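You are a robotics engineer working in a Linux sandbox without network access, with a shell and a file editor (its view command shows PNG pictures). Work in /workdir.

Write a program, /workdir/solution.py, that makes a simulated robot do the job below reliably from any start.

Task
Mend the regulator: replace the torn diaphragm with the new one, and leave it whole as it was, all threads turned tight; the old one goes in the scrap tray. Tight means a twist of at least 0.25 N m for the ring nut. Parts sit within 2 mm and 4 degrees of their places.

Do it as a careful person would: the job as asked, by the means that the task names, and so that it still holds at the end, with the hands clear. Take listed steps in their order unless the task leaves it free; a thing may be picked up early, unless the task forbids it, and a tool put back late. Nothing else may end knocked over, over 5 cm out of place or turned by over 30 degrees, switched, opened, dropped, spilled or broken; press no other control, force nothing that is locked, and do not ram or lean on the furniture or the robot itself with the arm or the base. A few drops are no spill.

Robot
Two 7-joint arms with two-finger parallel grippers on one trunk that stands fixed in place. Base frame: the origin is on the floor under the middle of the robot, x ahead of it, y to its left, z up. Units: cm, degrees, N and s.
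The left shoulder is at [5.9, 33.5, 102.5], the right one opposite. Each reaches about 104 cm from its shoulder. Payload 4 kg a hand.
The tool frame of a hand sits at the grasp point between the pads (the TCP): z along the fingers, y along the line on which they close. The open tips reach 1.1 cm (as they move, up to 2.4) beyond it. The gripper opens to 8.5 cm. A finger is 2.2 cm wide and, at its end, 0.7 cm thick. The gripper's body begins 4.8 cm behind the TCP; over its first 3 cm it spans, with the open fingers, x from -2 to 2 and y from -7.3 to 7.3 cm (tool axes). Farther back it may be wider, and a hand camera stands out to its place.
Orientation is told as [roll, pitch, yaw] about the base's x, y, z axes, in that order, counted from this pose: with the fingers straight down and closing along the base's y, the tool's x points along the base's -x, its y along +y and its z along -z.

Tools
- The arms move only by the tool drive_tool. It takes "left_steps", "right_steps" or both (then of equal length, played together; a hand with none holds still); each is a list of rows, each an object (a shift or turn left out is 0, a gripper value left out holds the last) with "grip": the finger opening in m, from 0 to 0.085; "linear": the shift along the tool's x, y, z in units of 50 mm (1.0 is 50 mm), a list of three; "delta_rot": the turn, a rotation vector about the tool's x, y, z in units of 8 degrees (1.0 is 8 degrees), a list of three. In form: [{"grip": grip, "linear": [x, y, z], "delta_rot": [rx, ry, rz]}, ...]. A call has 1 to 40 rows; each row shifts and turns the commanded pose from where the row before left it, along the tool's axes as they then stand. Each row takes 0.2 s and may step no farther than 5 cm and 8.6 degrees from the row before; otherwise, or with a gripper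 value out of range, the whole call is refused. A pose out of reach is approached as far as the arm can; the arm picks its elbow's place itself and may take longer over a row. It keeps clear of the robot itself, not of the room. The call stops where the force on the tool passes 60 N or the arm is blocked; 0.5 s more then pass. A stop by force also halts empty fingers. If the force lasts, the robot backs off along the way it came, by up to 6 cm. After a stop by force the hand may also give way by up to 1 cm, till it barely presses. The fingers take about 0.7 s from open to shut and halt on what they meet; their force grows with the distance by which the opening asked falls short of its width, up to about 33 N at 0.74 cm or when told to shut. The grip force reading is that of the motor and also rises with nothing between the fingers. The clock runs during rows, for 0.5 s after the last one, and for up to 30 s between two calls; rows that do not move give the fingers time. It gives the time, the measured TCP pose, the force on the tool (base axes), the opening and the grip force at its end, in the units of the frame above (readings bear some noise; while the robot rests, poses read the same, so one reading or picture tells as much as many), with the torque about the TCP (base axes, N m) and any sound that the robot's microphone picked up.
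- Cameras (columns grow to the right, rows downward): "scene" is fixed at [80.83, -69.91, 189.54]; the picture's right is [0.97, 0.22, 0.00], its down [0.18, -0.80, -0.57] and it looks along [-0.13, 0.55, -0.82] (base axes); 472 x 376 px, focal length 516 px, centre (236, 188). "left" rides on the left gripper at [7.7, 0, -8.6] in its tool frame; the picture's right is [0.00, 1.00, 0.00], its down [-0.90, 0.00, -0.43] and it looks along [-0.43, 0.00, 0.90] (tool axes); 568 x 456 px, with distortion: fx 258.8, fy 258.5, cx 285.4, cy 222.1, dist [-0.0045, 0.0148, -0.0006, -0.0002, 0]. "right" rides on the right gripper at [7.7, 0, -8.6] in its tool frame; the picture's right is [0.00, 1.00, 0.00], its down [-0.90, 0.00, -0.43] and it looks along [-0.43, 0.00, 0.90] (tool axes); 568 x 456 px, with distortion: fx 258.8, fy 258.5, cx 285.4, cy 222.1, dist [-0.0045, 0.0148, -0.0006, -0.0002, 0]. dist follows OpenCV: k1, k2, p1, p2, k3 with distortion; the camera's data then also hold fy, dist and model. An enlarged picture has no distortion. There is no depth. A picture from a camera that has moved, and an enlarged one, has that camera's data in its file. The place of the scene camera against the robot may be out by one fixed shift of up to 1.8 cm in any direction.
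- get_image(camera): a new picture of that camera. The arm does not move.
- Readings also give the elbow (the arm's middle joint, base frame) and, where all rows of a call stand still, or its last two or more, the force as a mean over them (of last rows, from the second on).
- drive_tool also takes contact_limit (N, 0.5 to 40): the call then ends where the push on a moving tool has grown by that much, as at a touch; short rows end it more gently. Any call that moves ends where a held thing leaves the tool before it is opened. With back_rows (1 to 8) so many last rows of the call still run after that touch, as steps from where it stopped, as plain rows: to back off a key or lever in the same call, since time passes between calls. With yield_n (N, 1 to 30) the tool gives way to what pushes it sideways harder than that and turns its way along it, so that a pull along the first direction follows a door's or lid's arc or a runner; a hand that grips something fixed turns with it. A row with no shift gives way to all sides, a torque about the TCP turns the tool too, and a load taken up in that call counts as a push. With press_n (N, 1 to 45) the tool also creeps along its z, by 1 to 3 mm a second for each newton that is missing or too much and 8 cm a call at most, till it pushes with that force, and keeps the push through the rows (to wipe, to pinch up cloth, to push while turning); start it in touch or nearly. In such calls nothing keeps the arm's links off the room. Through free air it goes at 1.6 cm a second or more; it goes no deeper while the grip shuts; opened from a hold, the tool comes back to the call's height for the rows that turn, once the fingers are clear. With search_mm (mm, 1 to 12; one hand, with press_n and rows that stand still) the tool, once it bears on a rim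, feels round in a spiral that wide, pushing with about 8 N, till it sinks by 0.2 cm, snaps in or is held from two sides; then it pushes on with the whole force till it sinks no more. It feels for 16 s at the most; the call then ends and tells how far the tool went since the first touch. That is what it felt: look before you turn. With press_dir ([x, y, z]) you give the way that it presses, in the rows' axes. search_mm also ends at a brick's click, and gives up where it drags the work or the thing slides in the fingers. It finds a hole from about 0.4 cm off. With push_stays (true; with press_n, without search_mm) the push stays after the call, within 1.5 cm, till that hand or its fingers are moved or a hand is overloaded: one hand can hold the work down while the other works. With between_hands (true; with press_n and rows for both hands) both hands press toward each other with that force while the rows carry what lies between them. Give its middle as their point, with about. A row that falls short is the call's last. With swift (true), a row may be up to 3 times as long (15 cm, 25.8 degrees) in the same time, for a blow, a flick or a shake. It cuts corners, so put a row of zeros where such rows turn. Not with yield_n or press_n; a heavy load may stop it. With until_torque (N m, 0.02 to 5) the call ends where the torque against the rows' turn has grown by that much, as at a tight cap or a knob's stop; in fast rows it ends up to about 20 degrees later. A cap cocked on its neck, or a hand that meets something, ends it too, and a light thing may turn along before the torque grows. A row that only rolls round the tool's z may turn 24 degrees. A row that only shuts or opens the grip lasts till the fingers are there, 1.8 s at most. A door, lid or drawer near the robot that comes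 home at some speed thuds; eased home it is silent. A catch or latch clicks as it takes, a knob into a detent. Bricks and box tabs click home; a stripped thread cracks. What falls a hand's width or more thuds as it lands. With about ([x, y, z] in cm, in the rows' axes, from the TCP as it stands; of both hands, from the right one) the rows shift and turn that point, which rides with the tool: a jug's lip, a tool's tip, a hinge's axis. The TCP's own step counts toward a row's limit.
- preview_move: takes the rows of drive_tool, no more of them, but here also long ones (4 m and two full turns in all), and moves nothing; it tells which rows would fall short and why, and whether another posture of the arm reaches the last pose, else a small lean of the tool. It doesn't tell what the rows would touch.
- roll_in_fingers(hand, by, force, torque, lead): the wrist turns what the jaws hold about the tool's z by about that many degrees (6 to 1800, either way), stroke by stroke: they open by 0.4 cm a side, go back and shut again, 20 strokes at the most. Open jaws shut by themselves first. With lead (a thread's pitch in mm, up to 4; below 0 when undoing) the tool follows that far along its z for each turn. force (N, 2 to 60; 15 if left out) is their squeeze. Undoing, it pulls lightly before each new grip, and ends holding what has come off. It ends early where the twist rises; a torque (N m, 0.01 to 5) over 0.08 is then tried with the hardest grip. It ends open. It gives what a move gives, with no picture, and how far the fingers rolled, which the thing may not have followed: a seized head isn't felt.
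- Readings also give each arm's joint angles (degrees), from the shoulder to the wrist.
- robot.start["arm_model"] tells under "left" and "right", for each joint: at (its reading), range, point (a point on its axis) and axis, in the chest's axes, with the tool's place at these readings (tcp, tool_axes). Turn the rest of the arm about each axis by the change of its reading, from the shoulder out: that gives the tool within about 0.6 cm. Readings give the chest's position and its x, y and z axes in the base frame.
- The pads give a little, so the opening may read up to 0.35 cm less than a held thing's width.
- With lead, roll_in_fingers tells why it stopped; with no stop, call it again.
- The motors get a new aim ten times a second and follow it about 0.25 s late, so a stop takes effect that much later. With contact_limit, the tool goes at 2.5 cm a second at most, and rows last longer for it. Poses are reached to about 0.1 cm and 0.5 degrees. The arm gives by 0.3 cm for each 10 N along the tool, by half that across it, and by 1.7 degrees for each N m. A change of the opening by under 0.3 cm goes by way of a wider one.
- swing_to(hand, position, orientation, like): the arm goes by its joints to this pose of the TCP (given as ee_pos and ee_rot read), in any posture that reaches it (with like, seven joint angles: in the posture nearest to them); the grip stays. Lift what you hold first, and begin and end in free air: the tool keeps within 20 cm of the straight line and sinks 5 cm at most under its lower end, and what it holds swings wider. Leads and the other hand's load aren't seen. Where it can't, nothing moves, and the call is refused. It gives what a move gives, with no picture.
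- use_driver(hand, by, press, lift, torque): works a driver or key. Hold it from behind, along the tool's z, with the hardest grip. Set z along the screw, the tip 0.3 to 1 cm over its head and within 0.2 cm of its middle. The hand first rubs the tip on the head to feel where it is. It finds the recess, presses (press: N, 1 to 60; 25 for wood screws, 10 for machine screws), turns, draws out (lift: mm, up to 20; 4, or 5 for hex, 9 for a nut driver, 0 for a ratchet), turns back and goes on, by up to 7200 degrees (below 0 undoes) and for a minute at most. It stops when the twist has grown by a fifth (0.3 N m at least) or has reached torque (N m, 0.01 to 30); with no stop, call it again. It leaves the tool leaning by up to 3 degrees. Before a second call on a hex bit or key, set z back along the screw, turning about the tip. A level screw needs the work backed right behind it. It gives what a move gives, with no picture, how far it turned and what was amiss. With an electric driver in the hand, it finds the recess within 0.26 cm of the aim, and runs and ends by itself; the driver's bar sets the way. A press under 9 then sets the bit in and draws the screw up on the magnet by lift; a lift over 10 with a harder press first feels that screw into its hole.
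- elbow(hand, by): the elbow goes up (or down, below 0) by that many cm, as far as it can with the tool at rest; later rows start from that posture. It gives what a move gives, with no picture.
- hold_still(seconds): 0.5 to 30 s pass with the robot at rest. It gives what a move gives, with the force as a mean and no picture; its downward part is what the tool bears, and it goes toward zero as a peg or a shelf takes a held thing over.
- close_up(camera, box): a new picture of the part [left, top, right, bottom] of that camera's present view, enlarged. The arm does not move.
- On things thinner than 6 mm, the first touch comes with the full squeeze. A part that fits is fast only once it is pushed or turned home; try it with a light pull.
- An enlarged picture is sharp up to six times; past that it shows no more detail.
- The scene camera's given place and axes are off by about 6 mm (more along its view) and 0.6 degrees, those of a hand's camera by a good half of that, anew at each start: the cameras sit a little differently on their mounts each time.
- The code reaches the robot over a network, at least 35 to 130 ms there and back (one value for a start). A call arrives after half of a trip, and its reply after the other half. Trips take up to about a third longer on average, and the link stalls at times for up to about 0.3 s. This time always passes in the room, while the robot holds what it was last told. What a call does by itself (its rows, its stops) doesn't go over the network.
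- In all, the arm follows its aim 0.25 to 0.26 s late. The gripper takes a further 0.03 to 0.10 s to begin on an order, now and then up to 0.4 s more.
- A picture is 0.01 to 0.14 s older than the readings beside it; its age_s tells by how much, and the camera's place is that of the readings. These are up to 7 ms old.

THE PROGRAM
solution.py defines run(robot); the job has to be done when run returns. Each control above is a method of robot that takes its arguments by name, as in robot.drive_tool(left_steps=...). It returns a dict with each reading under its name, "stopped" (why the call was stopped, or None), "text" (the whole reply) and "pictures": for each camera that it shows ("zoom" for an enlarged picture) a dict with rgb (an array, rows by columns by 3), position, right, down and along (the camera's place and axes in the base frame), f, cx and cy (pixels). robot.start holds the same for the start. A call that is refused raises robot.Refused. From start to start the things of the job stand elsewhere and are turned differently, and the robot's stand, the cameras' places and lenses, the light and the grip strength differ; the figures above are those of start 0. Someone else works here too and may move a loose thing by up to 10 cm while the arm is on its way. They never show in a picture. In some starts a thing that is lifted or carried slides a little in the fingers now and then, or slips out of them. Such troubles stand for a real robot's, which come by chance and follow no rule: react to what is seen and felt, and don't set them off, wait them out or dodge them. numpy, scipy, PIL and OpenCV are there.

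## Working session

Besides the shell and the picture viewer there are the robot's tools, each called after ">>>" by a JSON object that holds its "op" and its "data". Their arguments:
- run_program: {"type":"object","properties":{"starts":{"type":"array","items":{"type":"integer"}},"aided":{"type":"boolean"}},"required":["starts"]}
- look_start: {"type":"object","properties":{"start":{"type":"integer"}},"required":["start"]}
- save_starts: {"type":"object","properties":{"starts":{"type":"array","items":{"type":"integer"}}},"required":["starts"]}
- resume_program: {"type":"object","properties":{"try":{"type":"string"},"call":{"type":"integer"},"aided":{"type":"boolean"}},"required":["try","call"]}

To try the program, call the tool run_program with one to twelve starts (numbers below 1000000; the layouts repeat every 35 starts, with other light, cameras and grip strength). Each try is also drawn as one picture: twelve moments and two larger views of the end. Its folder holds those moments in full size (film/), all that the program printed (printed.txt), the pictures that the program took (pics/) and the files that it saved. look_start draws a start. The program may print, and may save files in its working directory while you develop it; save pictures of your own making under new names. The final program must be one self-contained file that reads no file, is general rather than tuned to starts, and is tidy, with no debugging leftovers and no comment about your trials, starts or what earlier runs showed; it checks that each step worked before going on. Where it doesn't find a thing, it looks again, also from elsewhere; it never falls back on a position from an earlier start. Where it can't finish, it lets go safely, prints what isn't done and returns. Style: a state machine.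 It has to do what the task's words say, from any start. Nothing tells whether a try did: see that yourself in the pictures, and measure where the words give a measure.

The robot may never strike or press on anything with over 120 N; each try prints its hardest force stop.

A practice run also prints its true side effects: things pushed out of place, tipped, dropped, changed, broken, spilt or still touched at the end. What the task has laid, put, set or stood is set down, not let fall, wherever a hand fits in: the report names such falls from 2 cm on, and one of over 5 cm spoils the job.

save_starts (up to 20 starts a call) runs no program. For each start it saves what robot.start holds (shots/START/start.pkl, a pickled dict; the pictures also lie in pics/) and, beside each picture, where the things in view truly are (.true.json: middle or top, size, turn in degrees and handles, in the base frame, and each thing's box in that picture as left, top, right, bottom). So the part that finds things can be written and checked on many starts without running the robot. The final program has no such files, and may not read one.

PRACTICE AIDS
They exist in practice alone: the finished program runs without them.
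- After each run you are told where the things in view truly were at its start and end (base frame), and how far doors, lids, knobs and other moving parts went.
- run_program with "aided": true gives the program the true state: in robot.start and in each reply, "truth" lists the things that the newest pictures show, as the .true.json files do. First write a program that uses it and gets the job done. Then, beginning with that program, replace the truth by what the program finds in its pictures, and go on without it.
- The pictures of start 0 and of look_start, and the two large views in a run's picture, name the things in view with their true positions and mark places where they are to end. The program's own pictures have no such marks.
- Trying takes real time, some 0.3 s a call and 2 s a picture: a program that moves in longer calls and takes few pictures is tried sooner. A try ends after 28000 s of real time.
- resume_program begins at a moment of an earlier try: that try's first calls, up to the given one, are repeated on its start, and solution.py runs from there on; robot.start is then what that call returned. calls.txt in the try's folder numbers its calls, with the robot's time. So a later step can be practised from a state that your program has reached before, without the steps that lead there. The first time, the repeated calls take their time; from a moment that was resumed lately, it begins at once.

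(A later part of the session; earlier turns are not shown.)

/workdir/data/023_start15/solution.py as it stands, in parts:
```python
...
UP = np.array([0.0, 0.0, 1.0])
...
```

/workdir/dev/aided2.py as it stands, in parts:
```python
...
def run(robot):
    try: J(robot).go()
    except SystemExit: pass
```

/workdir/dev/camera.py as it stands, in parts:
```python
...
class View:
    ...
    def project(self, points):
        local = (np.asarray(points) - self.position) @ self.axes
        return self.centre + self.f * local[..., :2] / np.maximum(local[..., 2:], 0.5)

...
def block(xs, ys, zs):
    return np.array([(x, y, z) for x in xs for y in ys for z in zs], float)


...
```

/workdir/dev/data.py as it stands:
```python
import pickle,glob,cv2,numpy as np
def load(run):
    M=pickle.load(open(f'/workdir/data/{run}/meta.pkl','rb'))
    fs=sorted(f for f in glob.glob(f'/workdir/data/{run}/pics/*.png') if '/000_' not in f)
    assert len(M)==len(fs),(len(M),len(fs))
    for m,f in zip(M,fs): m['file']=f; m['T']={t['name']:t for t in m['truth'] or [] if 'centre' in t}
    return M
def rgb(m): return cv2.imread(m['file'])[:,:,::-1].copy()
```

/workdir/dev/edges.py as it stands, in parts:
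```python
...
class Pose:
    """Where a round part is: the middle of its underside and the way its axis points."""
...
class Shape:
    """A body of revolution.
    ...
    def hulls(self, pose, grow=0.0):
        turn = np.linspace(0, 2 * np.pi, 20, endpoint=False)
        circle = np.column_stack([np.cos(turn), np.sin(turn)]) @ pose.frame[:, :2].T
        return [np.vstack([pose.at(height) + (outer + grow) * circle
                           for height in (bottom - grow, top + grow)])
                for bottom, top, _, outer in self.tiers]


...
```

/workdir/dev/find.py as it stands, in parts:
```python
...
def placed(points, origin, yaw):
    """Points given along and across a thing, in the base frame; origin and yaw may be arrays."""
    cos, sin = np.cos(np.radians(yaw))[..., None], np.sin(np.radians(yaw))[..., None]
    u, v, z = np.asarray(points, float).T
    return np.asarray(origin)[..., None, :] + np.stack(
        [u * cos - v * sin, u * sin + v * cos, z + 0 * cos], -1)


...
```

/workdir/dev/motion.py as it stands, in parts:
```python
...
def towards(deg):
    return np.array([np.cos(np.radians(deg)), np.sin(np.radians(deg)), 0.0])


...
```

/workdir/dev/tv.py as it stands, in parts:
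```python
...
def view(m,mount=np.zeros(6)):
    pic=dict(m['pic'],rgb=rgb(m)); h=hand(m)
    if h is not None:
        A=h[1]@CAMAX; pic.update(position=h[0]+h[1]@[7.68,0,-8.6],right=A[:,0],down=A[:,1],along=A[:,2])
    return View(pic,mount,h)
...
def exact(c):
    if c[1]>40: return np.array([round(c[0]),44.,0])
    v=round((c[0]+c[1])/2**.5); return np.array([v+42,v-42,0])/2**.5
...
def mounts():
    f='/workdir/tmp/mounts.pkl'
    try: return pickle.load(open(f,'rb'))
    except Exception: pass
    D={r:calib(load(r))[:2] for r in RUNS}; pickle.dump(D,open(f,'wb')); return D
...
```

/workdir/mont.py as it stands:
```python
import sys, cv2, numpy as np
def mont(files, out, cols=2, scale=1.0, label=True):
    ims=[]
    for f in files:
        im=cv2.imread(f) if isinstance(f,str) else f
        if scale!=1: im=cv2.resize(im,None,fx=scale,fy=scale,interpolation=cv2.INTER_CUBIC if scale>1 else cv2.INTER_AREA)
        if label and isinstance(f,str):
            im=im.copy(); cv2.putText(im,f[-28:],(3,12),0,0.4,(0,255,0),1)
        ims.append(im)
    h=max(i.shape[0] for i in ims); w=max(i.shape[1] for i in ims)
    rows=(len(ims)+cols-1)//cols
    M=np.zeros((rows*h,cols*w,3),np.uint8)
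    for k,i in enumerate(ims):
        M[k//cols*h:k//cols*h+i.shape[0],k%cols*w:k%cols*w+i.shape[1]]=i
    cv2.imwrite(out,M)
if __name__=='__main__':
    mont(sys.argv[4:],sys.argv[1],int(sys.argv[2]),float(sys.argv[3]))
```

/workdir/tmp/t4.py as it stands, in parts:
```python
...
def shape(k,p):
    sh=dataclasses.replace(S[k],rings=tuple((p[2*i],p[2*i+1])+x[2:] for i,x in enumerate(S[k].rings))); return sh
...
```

```bash
cd /workdir && cat dev/aided2.py
```

```text
import pickle
META=[]
np.set_printoptions(precision=2,suppress=True,linewidth=200)
SPEC={'ring nut':(5.68,2.05,1.62),'bonnet':(2.97,4.25,4.7),'spring':(1.95,3.65,3.4),'torn diaphragm':(1.19,3.45,2.3),'diaphragm':(1.19,3.45,2.3)}
class J:
    def __init__(s,robot):
        s.L=Link(robot); s.arms={k:Arm(s.L,k) for k in ('left','right')}; s.T={}
        s.note(robot.start)
        call=s.L.call
        def logged(c,**k):
            r=call(c,**k)
            x=[l for l in r['text'].split('\n') if not l.startswith(('left_','right_','t:','chest','left joints','right joints')) and 'times; it has' not in l and 'as much as was asked' not in l]
            if x and c=='drive_tool': print('   !',r.get('t'),x)
            return r
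        s.L.call=logged
    def note(s,r):
        for t in r.get('truth',[]):
            if 'centre' in t:
                o=s.T.get(t['name']); s.T[t['name']]=t
                if o and t['name']!=getattr(s,'last',None) and np.linalg.norm(np.array(o['centre'])-t['centre'])>1: print('   MOVED',s.L.now['t'],t['name'],o['centre'],'->',t['centre'],t['tilt'])
    def shot(s,cam,tag,P=None,half=4):
        if P is None:
            r=s.L.call('get_image',camera=cam); pic=r['pictures'][cam]
        else:
            a=s.arms[cam]; R=a.axes; d=R.T@(P-a.position)-[7.7,0,-8.6]; z=d@[-.43,0,.903]
            u=285.4+258.8*d[1]/z; v=222.1+258.8*(d@[-.903,0,-.43])/z; h=half*258.8/z
            r=s.L.call('close_up',camera=cam,box=[int(u-1.25*h),int(v-h),int(u+1.25*h),int(v+h)]); pic=r['pictures']['zoom']
        s.note(r)
        META.append(dict(tag=tag,cam=cam,pic={k:v for k,v in pic.items() if k!='rgb'},truth=r.get('truth'),now={k:v for k,v in s.L.now.items() if k not in('pictures','truth','text','arm_model')}))
        pickle.dump(META,open('meta.pkl','wb'))
    def base(s,n):
        t=s.T[n]; return np.array([*t['centre'][:2],t['foot_top_z'][0]])
    def park(s,a):
        p=a.shoulder+[32,0,8]; a.move(a.aim+UP*max(0,96-a.aim[2]) if a.spare_reach(a.aim+UP*12,a.aim_axes)>0 else a.aim-a.aim_axes[:,2]*5); a.move(p,tool_axes(np.sign(a.present_twist())*90))
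    def use(s,a):
        if getattr(s,'a',None) is not a:
            s.park(s.arms['left' if a.side=='right' else 'right']); s.a=a; a.aim,a.aim_axes=a.position,a.axes
    def lean(s,a,P):
        for l in range(0,60,3):
            R=tool_axes(a.azimuth(P),l)
            if a.spare_reach(P+UP*8,R)>0.5: return l
        return 60
    def inhand(s,a,n,tag):
        ok=abs(a.gap-SPEC[n][0])<0.3 and a.reading('gripper_force')>18
        if ok and tag not in('gripped','free','over','low'): return s.off
        if not ok: print('  DIP',n,tag,s.L.now['t'],a.gap,a.reading('gripper_force'),a.position); a.force(2)
        s.shot(a.side,'hand '+n+' '+tag,a.position+a.axes[:,2]*1.5,3.5)
        t=s.T[n]; off=a.axes.T@(np.array(t['centre'])-a.position)
        ok=abs(a.gap-SPEC[n][0])<0.3 and a.reading('gripper_force')>8
        old=off if tag in('gripped','free') else s.off; s.off=off
        if not ok or np.linalg.norm(off-old)>.2 or t['tilt']>2: print('  was',old,end=''); print('  hand',n,tag,s.L.now['t'],'off',off,'tilt',t['tilt'],'gap',a.gap,a.reading('gripper_force'),'' if ok else 'LOST at %s'%t['centre'])
        if not ok: raise Trouble('lost')
        return off
    def head(s,a,P):
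        h=s.away
        return a.azimuth(P)+np.clip(wrap(h-a.azimuth(P)),-110,110)
    def pick(s,a,n,R,hi):
        w,dz,H=SPEC[n]
        for k in range(4):
            b=s.base(n)
            z=max(b[2]+H+7,88) if n!='ring nut' else 89
            if a.aim[2]<87: a.shift(-a.aim_axes[:,2]*min(87-a.aim[2],10))
            p=b-R[:,2]*(z-b[2])
            a.move(p,R,grip=8.5); s.shot(a.side,'look '+n) if b[2]<76 else 0; s.shot(a.side,'lookz '+n,b+UP*H/2,4.5)
            if np.linalg.norm(s.base(n)-b)<0.5: break
        b=s.base(n)
        if s.T[n]['tilt']>10: print('TILTED',s.T[n]); raise SystemExit
        tip=b+UP*(dz-tip_reach(w)+0.6*span(R[:,2])); p=tip-R[:,2]*tip_reach(w)
        a.move(p+UP*2.5,R,grip=w+1.6); a.move(p,pace=.8,contact_limit=8)
        s.held=n; a.set_grip(0); s.inhand(a,n,'gripped')
    def carry(s,a,n,dest,hi,R):
        H=SPEC[n][2]
        z0=s.base(n)[2]
        a.shift(UP*(hi-z0)/2,pace=1); s.inhand(a,n,'lift1')
        a.shift(UP*(hi-z0)/2,pace=1); off=s.inhand(a,n,'lift2')
        p=np.array([*dest[:2],hi+H/2])-R@off
        for q,Q in a.sweep(p,R,3):
            a.move(q,Q,pace=1.5); off=s.inhand(a,n,'way')
        if dest[2]>76: s.inhand(a,n,'over')
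    def place(s,a,n,dest):
        H=SPEC[n][2]
        off=s.off
        p=dest+UP*H/2-a.aim_axes@off
        a.move([*p[:2],a.aim[2]])
        if dest[2]<76: a.move(p+UP*1.2,pace=1); s.inhand(a,n,'low')
        for k in range(8):
            a.move([*a.aim[:2],p[2]-0.4],pace=0.3,contact_limit=3.5)
            left=a.position[2]-p[2]
            if left<0.15 or dest[2]<76: break
            a.move([*a.aim[:2],a.position[2]-.15]); F=a.force(); print('    stuck',n,round(left,2),F)
            if k==0: s.shot(a.side,'stuck '+n,a.position+a.axes[:,2]*1.5,3.5)
            if F[2]>1 and span(F)>.3: a.shift(unit(flat(F))*.06+UP*.1)
        s.inhand(a,n,'down %.2f'%left)
    def release(s,a,n):
        a.set_grip(SPEC[n][0]+1.4); s.held=None
        a.shift(-a.aim_axes[:,2]*8); a.set_grip(8.5); s.shot(a.side,'after '+n,s.base(n)+UP,4.5); print('  placed',n,s.T[n]['centre'],s.T[n]['tilt'])
    def transfer(s,a,n,destf,hi,lean=0,keep=False,unscrew=False):
        s.use(a); s.last=n
        for k in range(4):
            b=s.base(n); dest=destf()
            far=b if span(b-a.shoulder)>span(dest-a.shoulder) else dest
            lean=s.lean(a,far) if 'diaph' in n else 0
            R0=tool_axes(a.azimuth(b) if lean else s.head(a,b),lean); R1=tool_axes(a.azimuth(dest) if lean else s.head(a,dest),lean)
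            print('transfer',n,a.side,'lean',lean,end=' ')
            try:
                if unscrew and span(b-s.C)<1: s.unscrew(a)
                else: s.pick(a,n,R0,hi)
                s.carry(a,n,dest,hi,R1)
                if n=='torn diaphragm':
                    s.shot(a.side,'tray'); 
                    if span(destf()-dest)>1:
                        d=destf()-dest; dest=destf(); a.shift(flat(d))
                s.place(a,n,dest)
                if not keep:
                    s.release(a,n); s.orbit(a,n)
                    if dest[2]<76: s.orbit(a,{'ring nut':'bonnet','bonnet':'spring','spring':'torn diaphragm'}.get(n,'neck'),s.C+UP*2)
                    if n=='torn diaphragm': s.orbit(a,'diaphragm')
                return
            except Trouble as e:
                s.held=None; a.set_grip(SPEC[n][0]+1.6); a.shift(-a.aim_axes[:,2]*5); a.set_grip(8.5)
                s.shot(a.side,'lost '+n); s.shot('scene','lost '+n); print('  after loss',s.T[n])
    def orbit(s,a,n,P=None):
        if P is None: P=s.base(n)+UP*SPEC[n][2]/2
        az=a.azimuth(P); a.shift(UP*max(0.1,87-a.aim[2]))
        for u,l,d in [(-120,-10,7),(0,28,8),(120,-10,7)]:
            R=tool_axes(az+u,l); p=P-R[:,2]*d; p[2]=max(p[2],88.5 if P[2]>79 else 86.5)
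            while a.spare_reach(p,R)<0: p=p+unit(flat(a.shoulder-p))
            a.move(p,R); s.shot(a.side,'orbit '+n,P,3.6)
    def roll(s,a,deg,rise,**k):
        n=int(abs(deg)//20)+1
        return a.follow([(a.aim+UP*rise*i/n,turned(UP*deg*i/n)@a.aim_axes) for i in range(1,n+1)],**k)
    def unscrew(s,a):
        n='ring nut'; az=a.azimuth(s.C)
        for k in range(7):
            s.held=n
            p=np.array([*s.C[:2],79.4+min(k,3)*.155+2.05])
            if k==0: a.move([*p[:2],89],tool_axes(az-140),grip=7.4)
            else: s.roll(a,-280,0,spin=22)
            a.move(p,tool_axes(az-140),pace=1.5); a.set_grip(0)
            z=a.position[2]; a.shift(UP*.1)
            s.roll(a,280,0.3); F=a.force(); 
            a.shift(UP*.25); F2=a.force()
            print('  stroke',k,'rise %.2f'%(a.position[2]-z),F[2],F2[2],end='')
            if F2[2]>-3 and a.position[2]>82.4: s.inhand(a,n,'free'); return
            a.move([*a.aim[:2],a.position[2]]); a.set_grip(7.4)
    def tighten(s,a):
        az=a.azimuth(s.C); tot=0
        for k in range(6):
            a.set_grip(7.4)
            s.roll(a,140-a.present_twist(),0,spin=22)
            a.move([*s.C[:2],80-tot/1800+2.05]); a.set_grip(0)
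            if k==0: a.shift(-UP*.1)
            h=a.present_twist()
            ok=s.roll(a,-280,-.16,until_torque=0.25); tot+=h-a.present_twist()
            if not ok: break
        s.shot(a.side,'nut',s.C+UP*2,4); y0=s.T['ring nut']['yaw']
        s.roll(a,-25,0,spin=3)
        q=np.array([s.L.call('hold_still',seconds=.5)[a.side+'_wrist_torque'] for k in range(8)]); s.shot(a.side,'nut',s.C+UP*2,4)
        print('  total',tot,'Tz',q[:,2],'more',wrap(y0-s.T['ring nut']['yaw']),a.reading('gripper_force'))
        s.release(a,'ring nut')
    def go(s):
        s.C=C=np.array([*s.T['ring nut']['centre'][:2],79.5]); yaw=s.T['ring nut']['yaw']; s.away=yaw-90
        m=min(s.arms.values(),key=lambda a:span(C-a.shoulder)); s.use(m); az=m.azimuth(C)
        top=C+UP*5.1
        for u,l,d in [(-130,0,12),(-65,-10,5),(0,30,14),(0,0,5),(65,0,12),(130,0,5),(90,25,6)]:
            R=tool_axes(az+u,l); p=top-R[:,2]*d
            while m.spare_reach(p,R)<0: p=p+unit(flat(m.shoulder-p))
            m.move(p,R); s.shot(m.side,'calib') if d>10 else 0; s.shot(m.side,'calibz',top,3.5)
        for du,dv in [(16,-4)]:
            P=C+towards(yaw)*du+towards(yaw+90)*dv; P[2]=76; R=tool_axes(m.azimuth(P),30); m.move(P-R[:,2]*26,R); s.shot(m.side,'survey')
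        s.shot('scene','scene')
        spots=[]
        for n in range(3):
            best=None
            for r in (9,10.5,12,14):
                for t in range(0,360,10):
                    q=C+towards(yaw+t)*r; q[2]=74; u,v=r*np.cos(np.radians(t)),r*np.sin(np.radians(t))
                    if v>4 or v<-13 or u<-11 or (abs(u)<11.5 and abs(v)<8.5): continue
                    if m.spare_reach(q+UP*15,tool_axes(0))<0: continue
                    if span(q-s.base('diaphragm'))<9 or ('scrap tray' in s.T and span(q-s.base('scrap tray'))<12.5) or any(span(q-o)<8.5 for o in spots): continue
                    if best is None: best=q
            spots.append(best)
        print('spots',spots)
        s.transfer(m,'ring nut',lambda:spots[2],85.4,unscrew=True)
        s.transfer(m,'bonnet',lambda:spots[1],84.3)
        s.transfer(m,'spring',lambda:spots[0],82.6)
        def arm(P): return min(s.arms.values(),key=lambda a:max(s.lean(a,P),s.lean(a,C))+(0 if a is s.a else 8))
        tray=lambda:s.base('scrap tray')+UP*.4
        s.transfer(arm(tray()),'torn diaphragm',tray,81.2)
        s.transfer(arm(s.base('diaphragm')),'diaphragm',lambda:C,81.2)
        s.transfer(m,'spring',lambda:C+UP*.6,82.6)
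        s.transfer(m,'bonnet',lambda:C+UP*.4,84.3)
        s.transfer(m,'ring nut',lambda:C+UP*.5,85.4,keep=True)
        s.tighten(m)
def run(robot):
    try: J(robot).go()
    except SystemExit: pass
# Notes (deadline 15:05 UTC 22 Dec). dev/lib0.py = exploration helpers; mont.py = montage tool
Geometry (table z=74): seat floor 79.5, neck rim top 80.4, nut tight 79.4-81.0 (dia 5.7), nut at thread start 80.0-81.6; pitch 2mm, 3 turns + ~13 deg
bonnet 79.9-84.6 (body dia 2.97, flange 4.2), black screw on top; spring dia 2.0 x 3.4 (80.1-83.5), diaphragm dia 4.2 x 2.3, stem dia 1.19
Order: body, diaphragm(stem up), spring, bonnet, nut. Bonnet lifts together with loose nut (nut hangs .5 lower). Spring stands on table fine.
Tips beyond TCP: 2.4 shut, 1.1 open. Commanded pose persists between calls; aim noise sd .04cm/.15deg per move. 3N per mm along z
Nut comes free only when pulled lightly while turning; roll_in_fingers undo kept turning & jammed (0.84Nm) -> use own strokes.
j7 limit: camera pointing at own shoulder (yaw==azimuth) is forbidden. wrist 30.95 behind TCP, shoulder-wrist max 73.5
A row that falls short ends the call. Start 0 has a slip event (grip force drops to 0 for a moment) after lifting ~3cm.
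Torque readings chatter +-0.4 when a tight nut is gripped. Layouts 20-34 kept unseen for final tests.
```

```bash
cd /workdir && python3 mont.py tmp/a.png 4 1.0 $(for i in 0 2 5 12 14 15 17 3; do echo shots/$i/pics/000_scene.png; done) 2>&1 | tail -2; ls shots/0 shots/0/pics; cat shots/0/pics/000_scene.true.json | head -c 2500; cat tmp/t7.py
```

```text
shots/0:
pics
start.pkl

shots/0/pics:
000_left.json
000_left.png
000_left.true.json
000_right.json
000_right.png
000_right.true.json
000_scene.json
000_scene.png
000_scene.true.json
{"time_s": 0.0, "things": [{"name": "diaphragm", "centre": [64.0, 6.0, 75.1], "size": [4.2, 4.2, 2.3], "yaw": -63.0, "tilt": 0, "foot_top_z": [74.0, 76.3], "box": [237, 192, 253, 206]}, {"name": "bonnet", "centre": [57.3, -2.1, 82.3], "size": [4.2, 4.2, 4.7], "yaw": -45.0, "tilt": 0, "foot_top_z": [79.9, 84.6], "box": [205, 194, 218, 211]}, {"name": "ring nut", "centre": [57.3, -2.1, 80.2], "size": [5.7, 5.7, 1.6], "yaw": -45.0, "tilt": 0, "foot_top_z": [79.4, 81.0], "box": [200, 197, 223, 218]}, {"name": "scrap tray", "top": [74.4, -18.2, 74.4], "size": [11.4, 9.4], "yaw": -59.0}, {"name": "scrap tray", "centre": [74.4, -18.2, 75.2], "size": [12.0, 10.0, 2.5], "yaw": -59.0, "tilt": 0, "foot_top_z": [74.0, 76.5], "box": [239, 258, 294, 317]}]}MORE=['find']; exec(open('/workdir/dev/tv.py').read())
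import json,time
for s in range(20):
    st=pickle.load(open(f'shots/{s}/start.pkl','rb')); T={}
    for f in glob.glob(f'shots/{s}/pics/*.true.json'):
        j=json.load(open(f)); j=j if isinstance(j,list) else j.get('things',j)
        for t in j:
            if 'centre' in t: T[t['name']]=t
    C=np.array([*T['ring nut']['centre'][:2],74])
    V={k:View(p,hand=None if k=='scene' else hand(dict(cam=k,now=st))) for k,p in st['pictures'].items()}
    t=time.time(); o=''
    for vs in (['scene'],['left','right'],['scene','left','right']):
        p,y,q=find_regulator([V[k] for k in vs]); o+=' | %s %4.0f %.2f'%((p-C).round(1),wrap(2*(y-T['ring nut']['yaw']))/2,q)
    print(s,o,'%.1fs'%(time.time()-t))
D=mounts()
for r in RUNS:
    M=load(r); V=[view(m,D[r][0]) for m in M if m['tag'] in('calib','survey')]; T={}
    for m in M[:22]: T.update(m['T'])
    C=exact(D[r][1])+UP*74; p,y,q=find_regulator(V[1:]); pts=raised_points(V,74); B=find_board(pts,74,C); L=T['regulator leaflet']
    tr=[find_tray(v,74,v.hidden) for v in V]
    loc=lambda P:(P-[*L['centre'][:2],74])@turned(UP*L['yaw'])
    print(r,(p-C).round(1),round(wrap(2*(y-T['ring nut']['yaw']))/2),round(q,2),len(pts),None if B is None else loc(B[:4]).round(1).tolist(),[None if t is None else (round(span(t[0]-T['scrap tray']['centre']),2),round(wrap(2*(t[1]-T['scrap tray']['yaw']))/2)) for t in tr][:5])
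```

View /workdir/tmp/a.png

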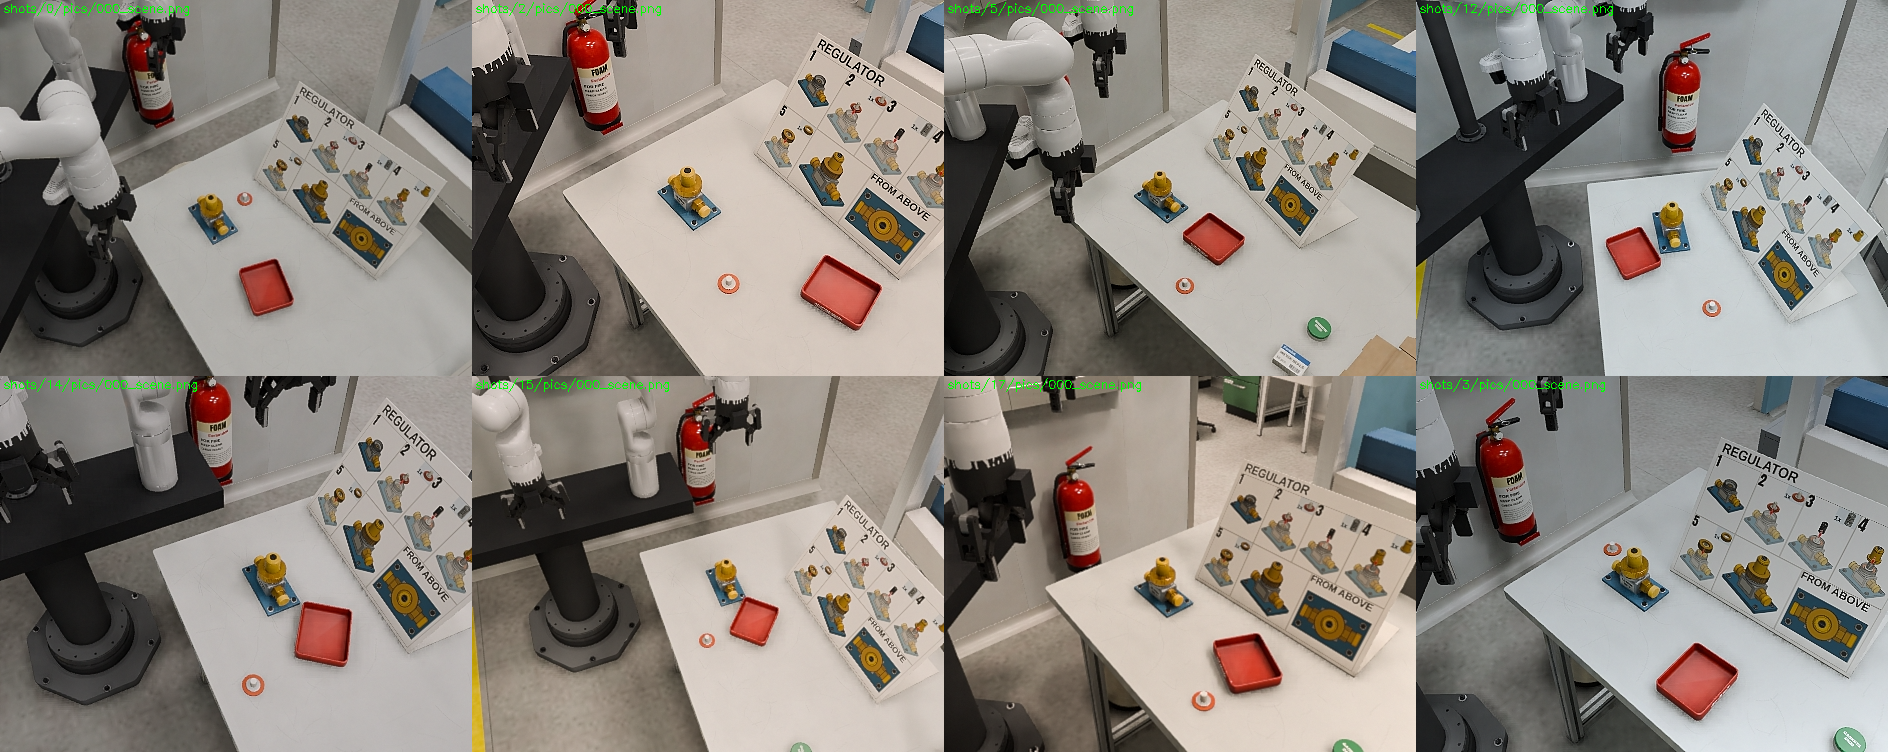

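```bash
cd /workdir && cat > tmp/t8.py <<'E'
MORE=['find']; exec(open('/workdir/dev/tv.py').read())
M=load('022_start5')
for i,m in enumerate(M): print(i,m['tag'],end=' | ')
sel=[m['file'] for m in M if m['tag'] in('calib','survey') or m['tag'].startswith(('look ','lost','tray'))]
import subprocess; subprocess.run(['python3','mont.py','tmp/a.png','4','0.8']+sel[:12])
E
python3 tmp/t8.py
```

```text
0 calib | 1 calibz | 2 calibz | 3 calib | 4 calibz | 5 calibz | 6 calib | 7 calibz | 8 calibz | 9 calibz | 10 survey | 11 scene | 12 hand ring nut free | 13 hand ring nut low | 14 stuck ring nut | 15 after ring nut | 16 lookz bonnet | 17 hand bonnet gripped | 18 hand bonnet way | 19 lost bonnet | 20 lost bonnet | 21 look bonnet | 22 lookz bonnet | 23 hand bonnet gripped | 24 hand bonnet low | 25 after bonnet | 26 lookz spring | 27 hand spring gripped | 28 hand spring low | 29 after spring | 30 lookz torn diaphragm | 31 hand torn diaphragm gripped | 32 tray | 33 hand torn diaphragm low | 34 after torn diaphragm | 35 look diaphragm | 36 lookz diaphragm | 37 hand diaphragm gripped | 38 hand diaphragm over | 39 stuck diaphragm | 40 after diaphragm | 41 look spring | 42 lookz spring | 43 hand spring gripped | 44 hand spring over | 45 stuck spring | 46 after spring | 47 look bonnet | 48 lookz bonnet | 49 hand bonnet gripped | 50 hand bonnet over | 51 stuck bonnet | 52 after bonnet | 53 look ring nut | 54 lookz ring nut | 55 hand ring nut gripped | 56 hand ring nut over | 57 stuck ring nut | 58 nut | 59 nut | 60 after ring nut | 
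```

View /workdir/tmp/a.png

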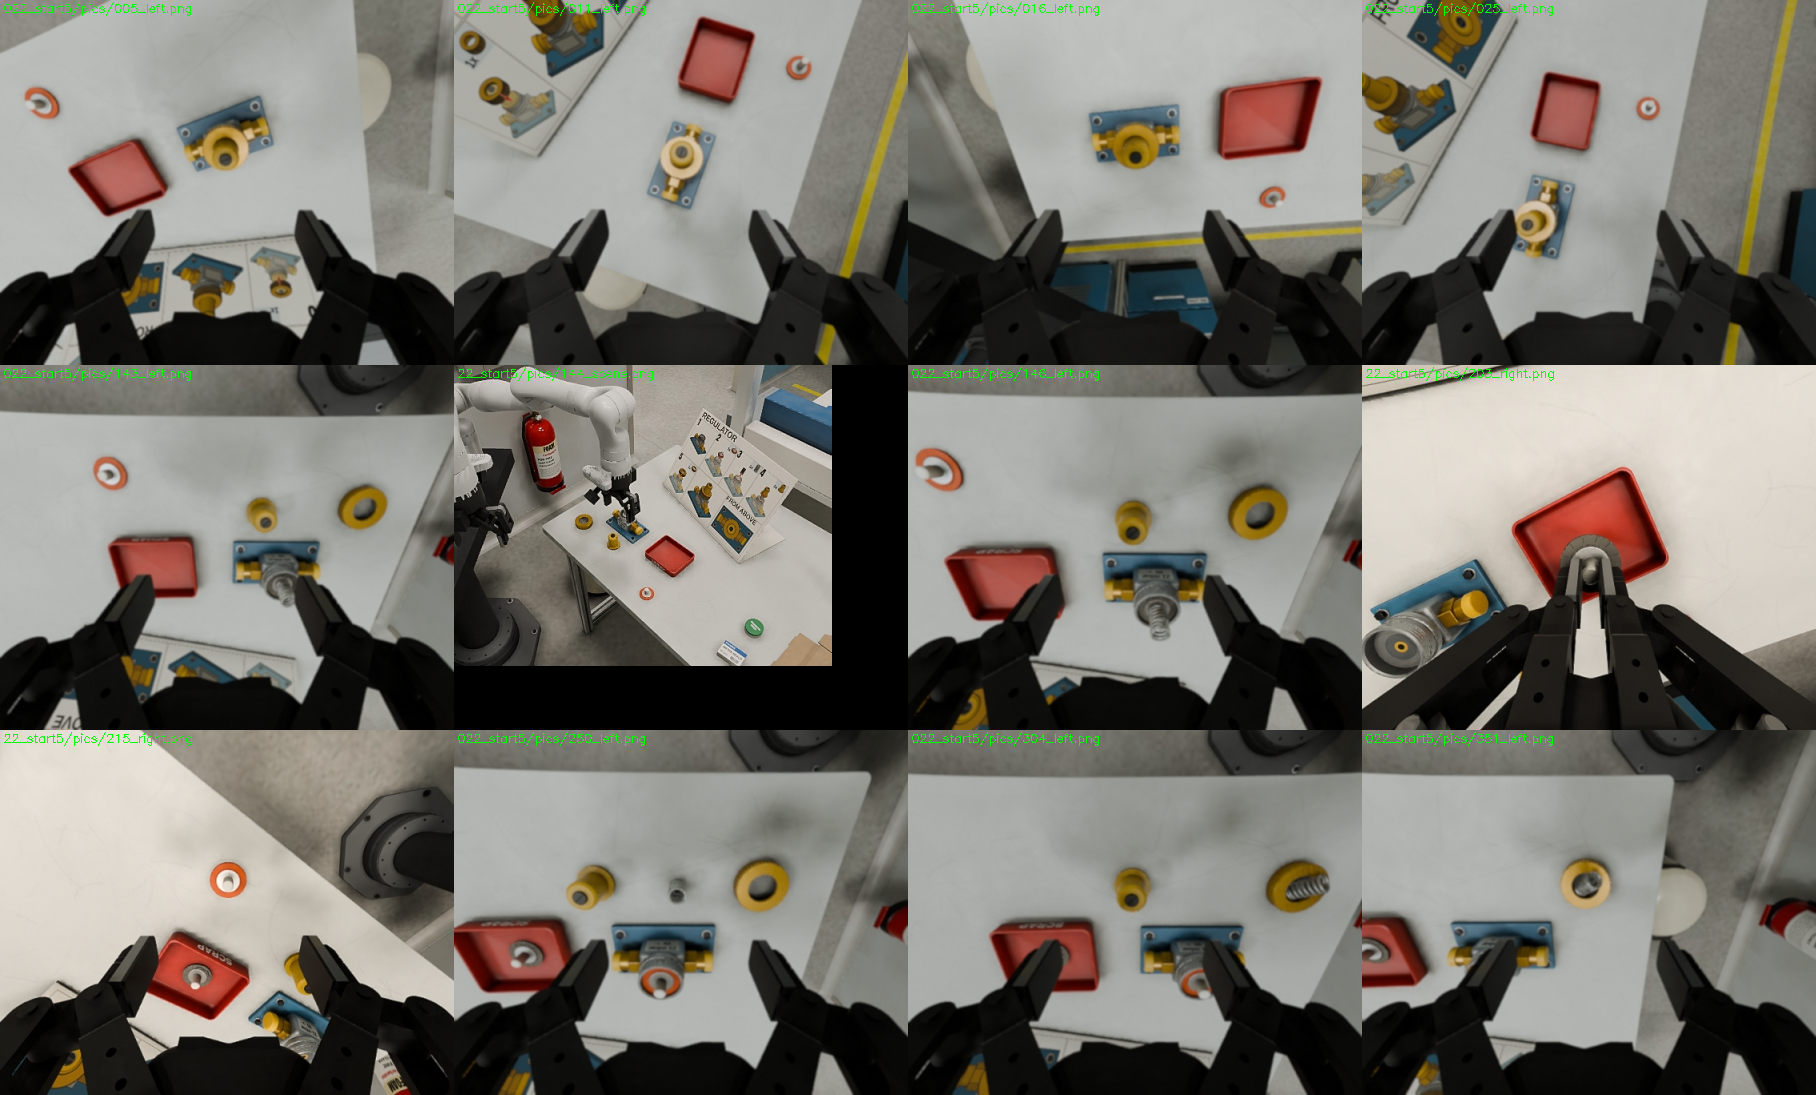

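```bash
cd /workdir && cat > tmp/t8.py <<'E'
MORE=['find']; exec(open('/workdir/dev/tv.py').read())
D=mounts(); ims=[]
BODY=Shape(((0.6,6.4,0,2.45),),()); PORT=Shape(((0,12.2,0,1.25),),())
for r in ['022_start5','023_start15']:
    M=load(r); T={}
    for m in M[:22]: T.update(m['T'])
    C=exact(D[r][1])+UP*74; yaw=[m['T']['ring nut']['yaw'] for m in M if 'ring nut' in m['T']][0]
    cam=M[0]['cam']
    for m in [m for m in M if m['tag'].startswith(('look ','calib')) and 'zoom' not in m['file'] and m['cam']==cam][:6]:
        v=view(m,D[r][0]); im=cv2.resize(v.rgb[:,:,::-1],None,fx=3,fy=3,interpolation=cv2.INTER_CUBIC)
        for h in BODY.hulls(Pose(C))+PORT.hulls(Pose(C+2.8*UP-6.1*towards(yaw),towards(yaw)))+[placed(block((-6.5,6.5),(-3.8,3.8),(0,.6)),C,np.array(yaw))]:
            cv2.polylines(im,[cv2.convexHull(np.rint((v.project(h)+.5)*3-.5).astype(np.int32))],True,(0,255,0),1)
        c=np.clip(np.rint(v.project(C+3*UP)*3).astype(int),230,v.size*3-230); ims.append(im[c[1]-230:c[1]+230,c[0]-230:c[0]+230])
cv2.imwrite('tmp/a.png',np.vstack([np.hstack(ims[i:i+4]) for i in range(0,12,4)]))
E
python3 tmp/t8.py
```

```text
Traceback (most recent call last):
  File "/workdir/tmp/t8.py", line 14, in <module>
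    cv2.imwrite('tmp/a.png',np.vstack([np.hstack(ims[i:i+4]) for i in range(0,12,4)]))
                            ~~~~~~~~~^^^^^^^^^^^^^^^^^^^^^^^^^^^^^^^^^^^^^^^^^^^^^^^^
ValueError: all the input array dimensions except for the concatenation axis must match exactly, but along dimension 1, the array at index 0 has size 1840 and the array at index 2 has size 460
```

View /workdir/tmp/a.png

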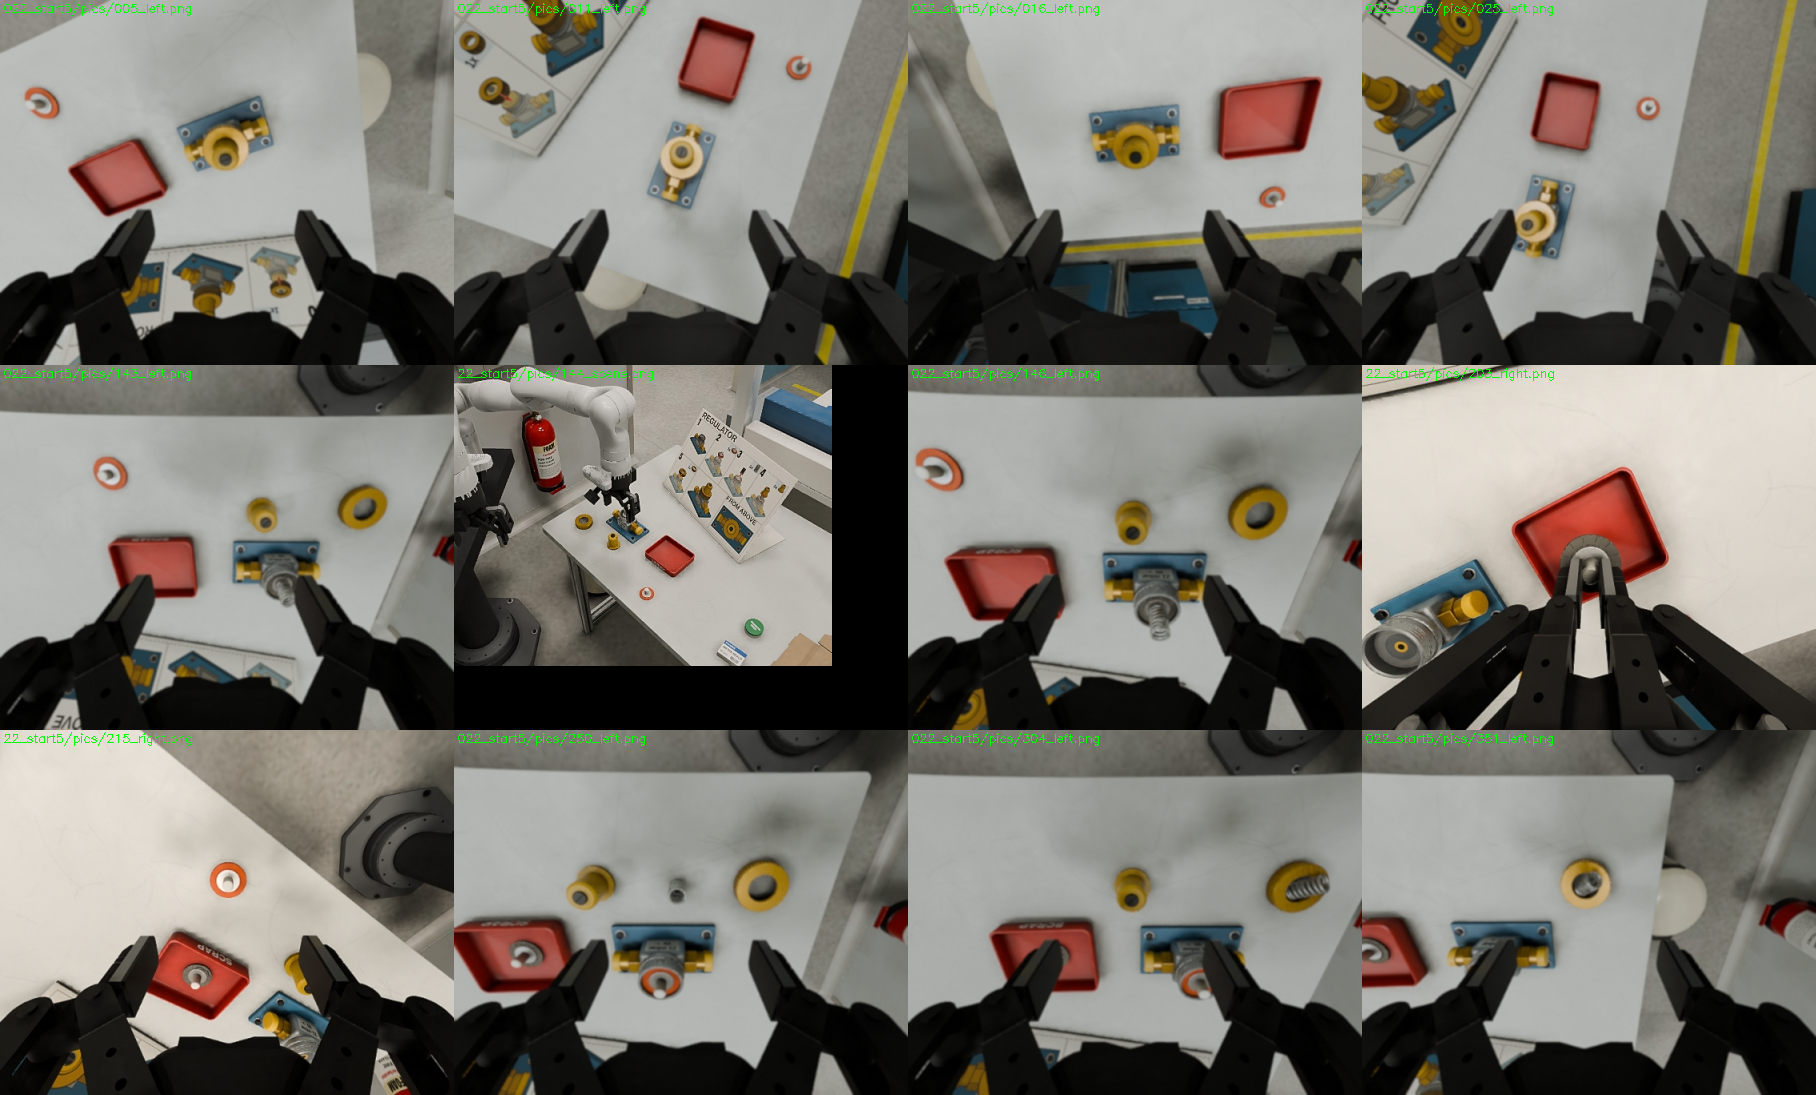

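```bash
cd /workdir && cat >> dev/tv.py <<'E'
def sheet(ims,cols,out='/workdir/tmp/a.png'):
    h=max(i.shape[0] for i in ims); w=max(i.shape[1] for i in ims)
    S=np.zeros((h*-(-len(ims)//cols),w*cols,3),np.uint8)
    for k,i in enumerate(ims): S[k//cols*h:k//cols*h+i.shape[0],k%cols*w:k%cols*w+i.shape[1]]=i
    cv2.imwrite(out,S)
E
sed -i '$d' tmp/t8.py && echo "sheet(ims[:8],4)" >> tmp/t8.py && python3 tmp/t8.py
```

```text
(no output)
```

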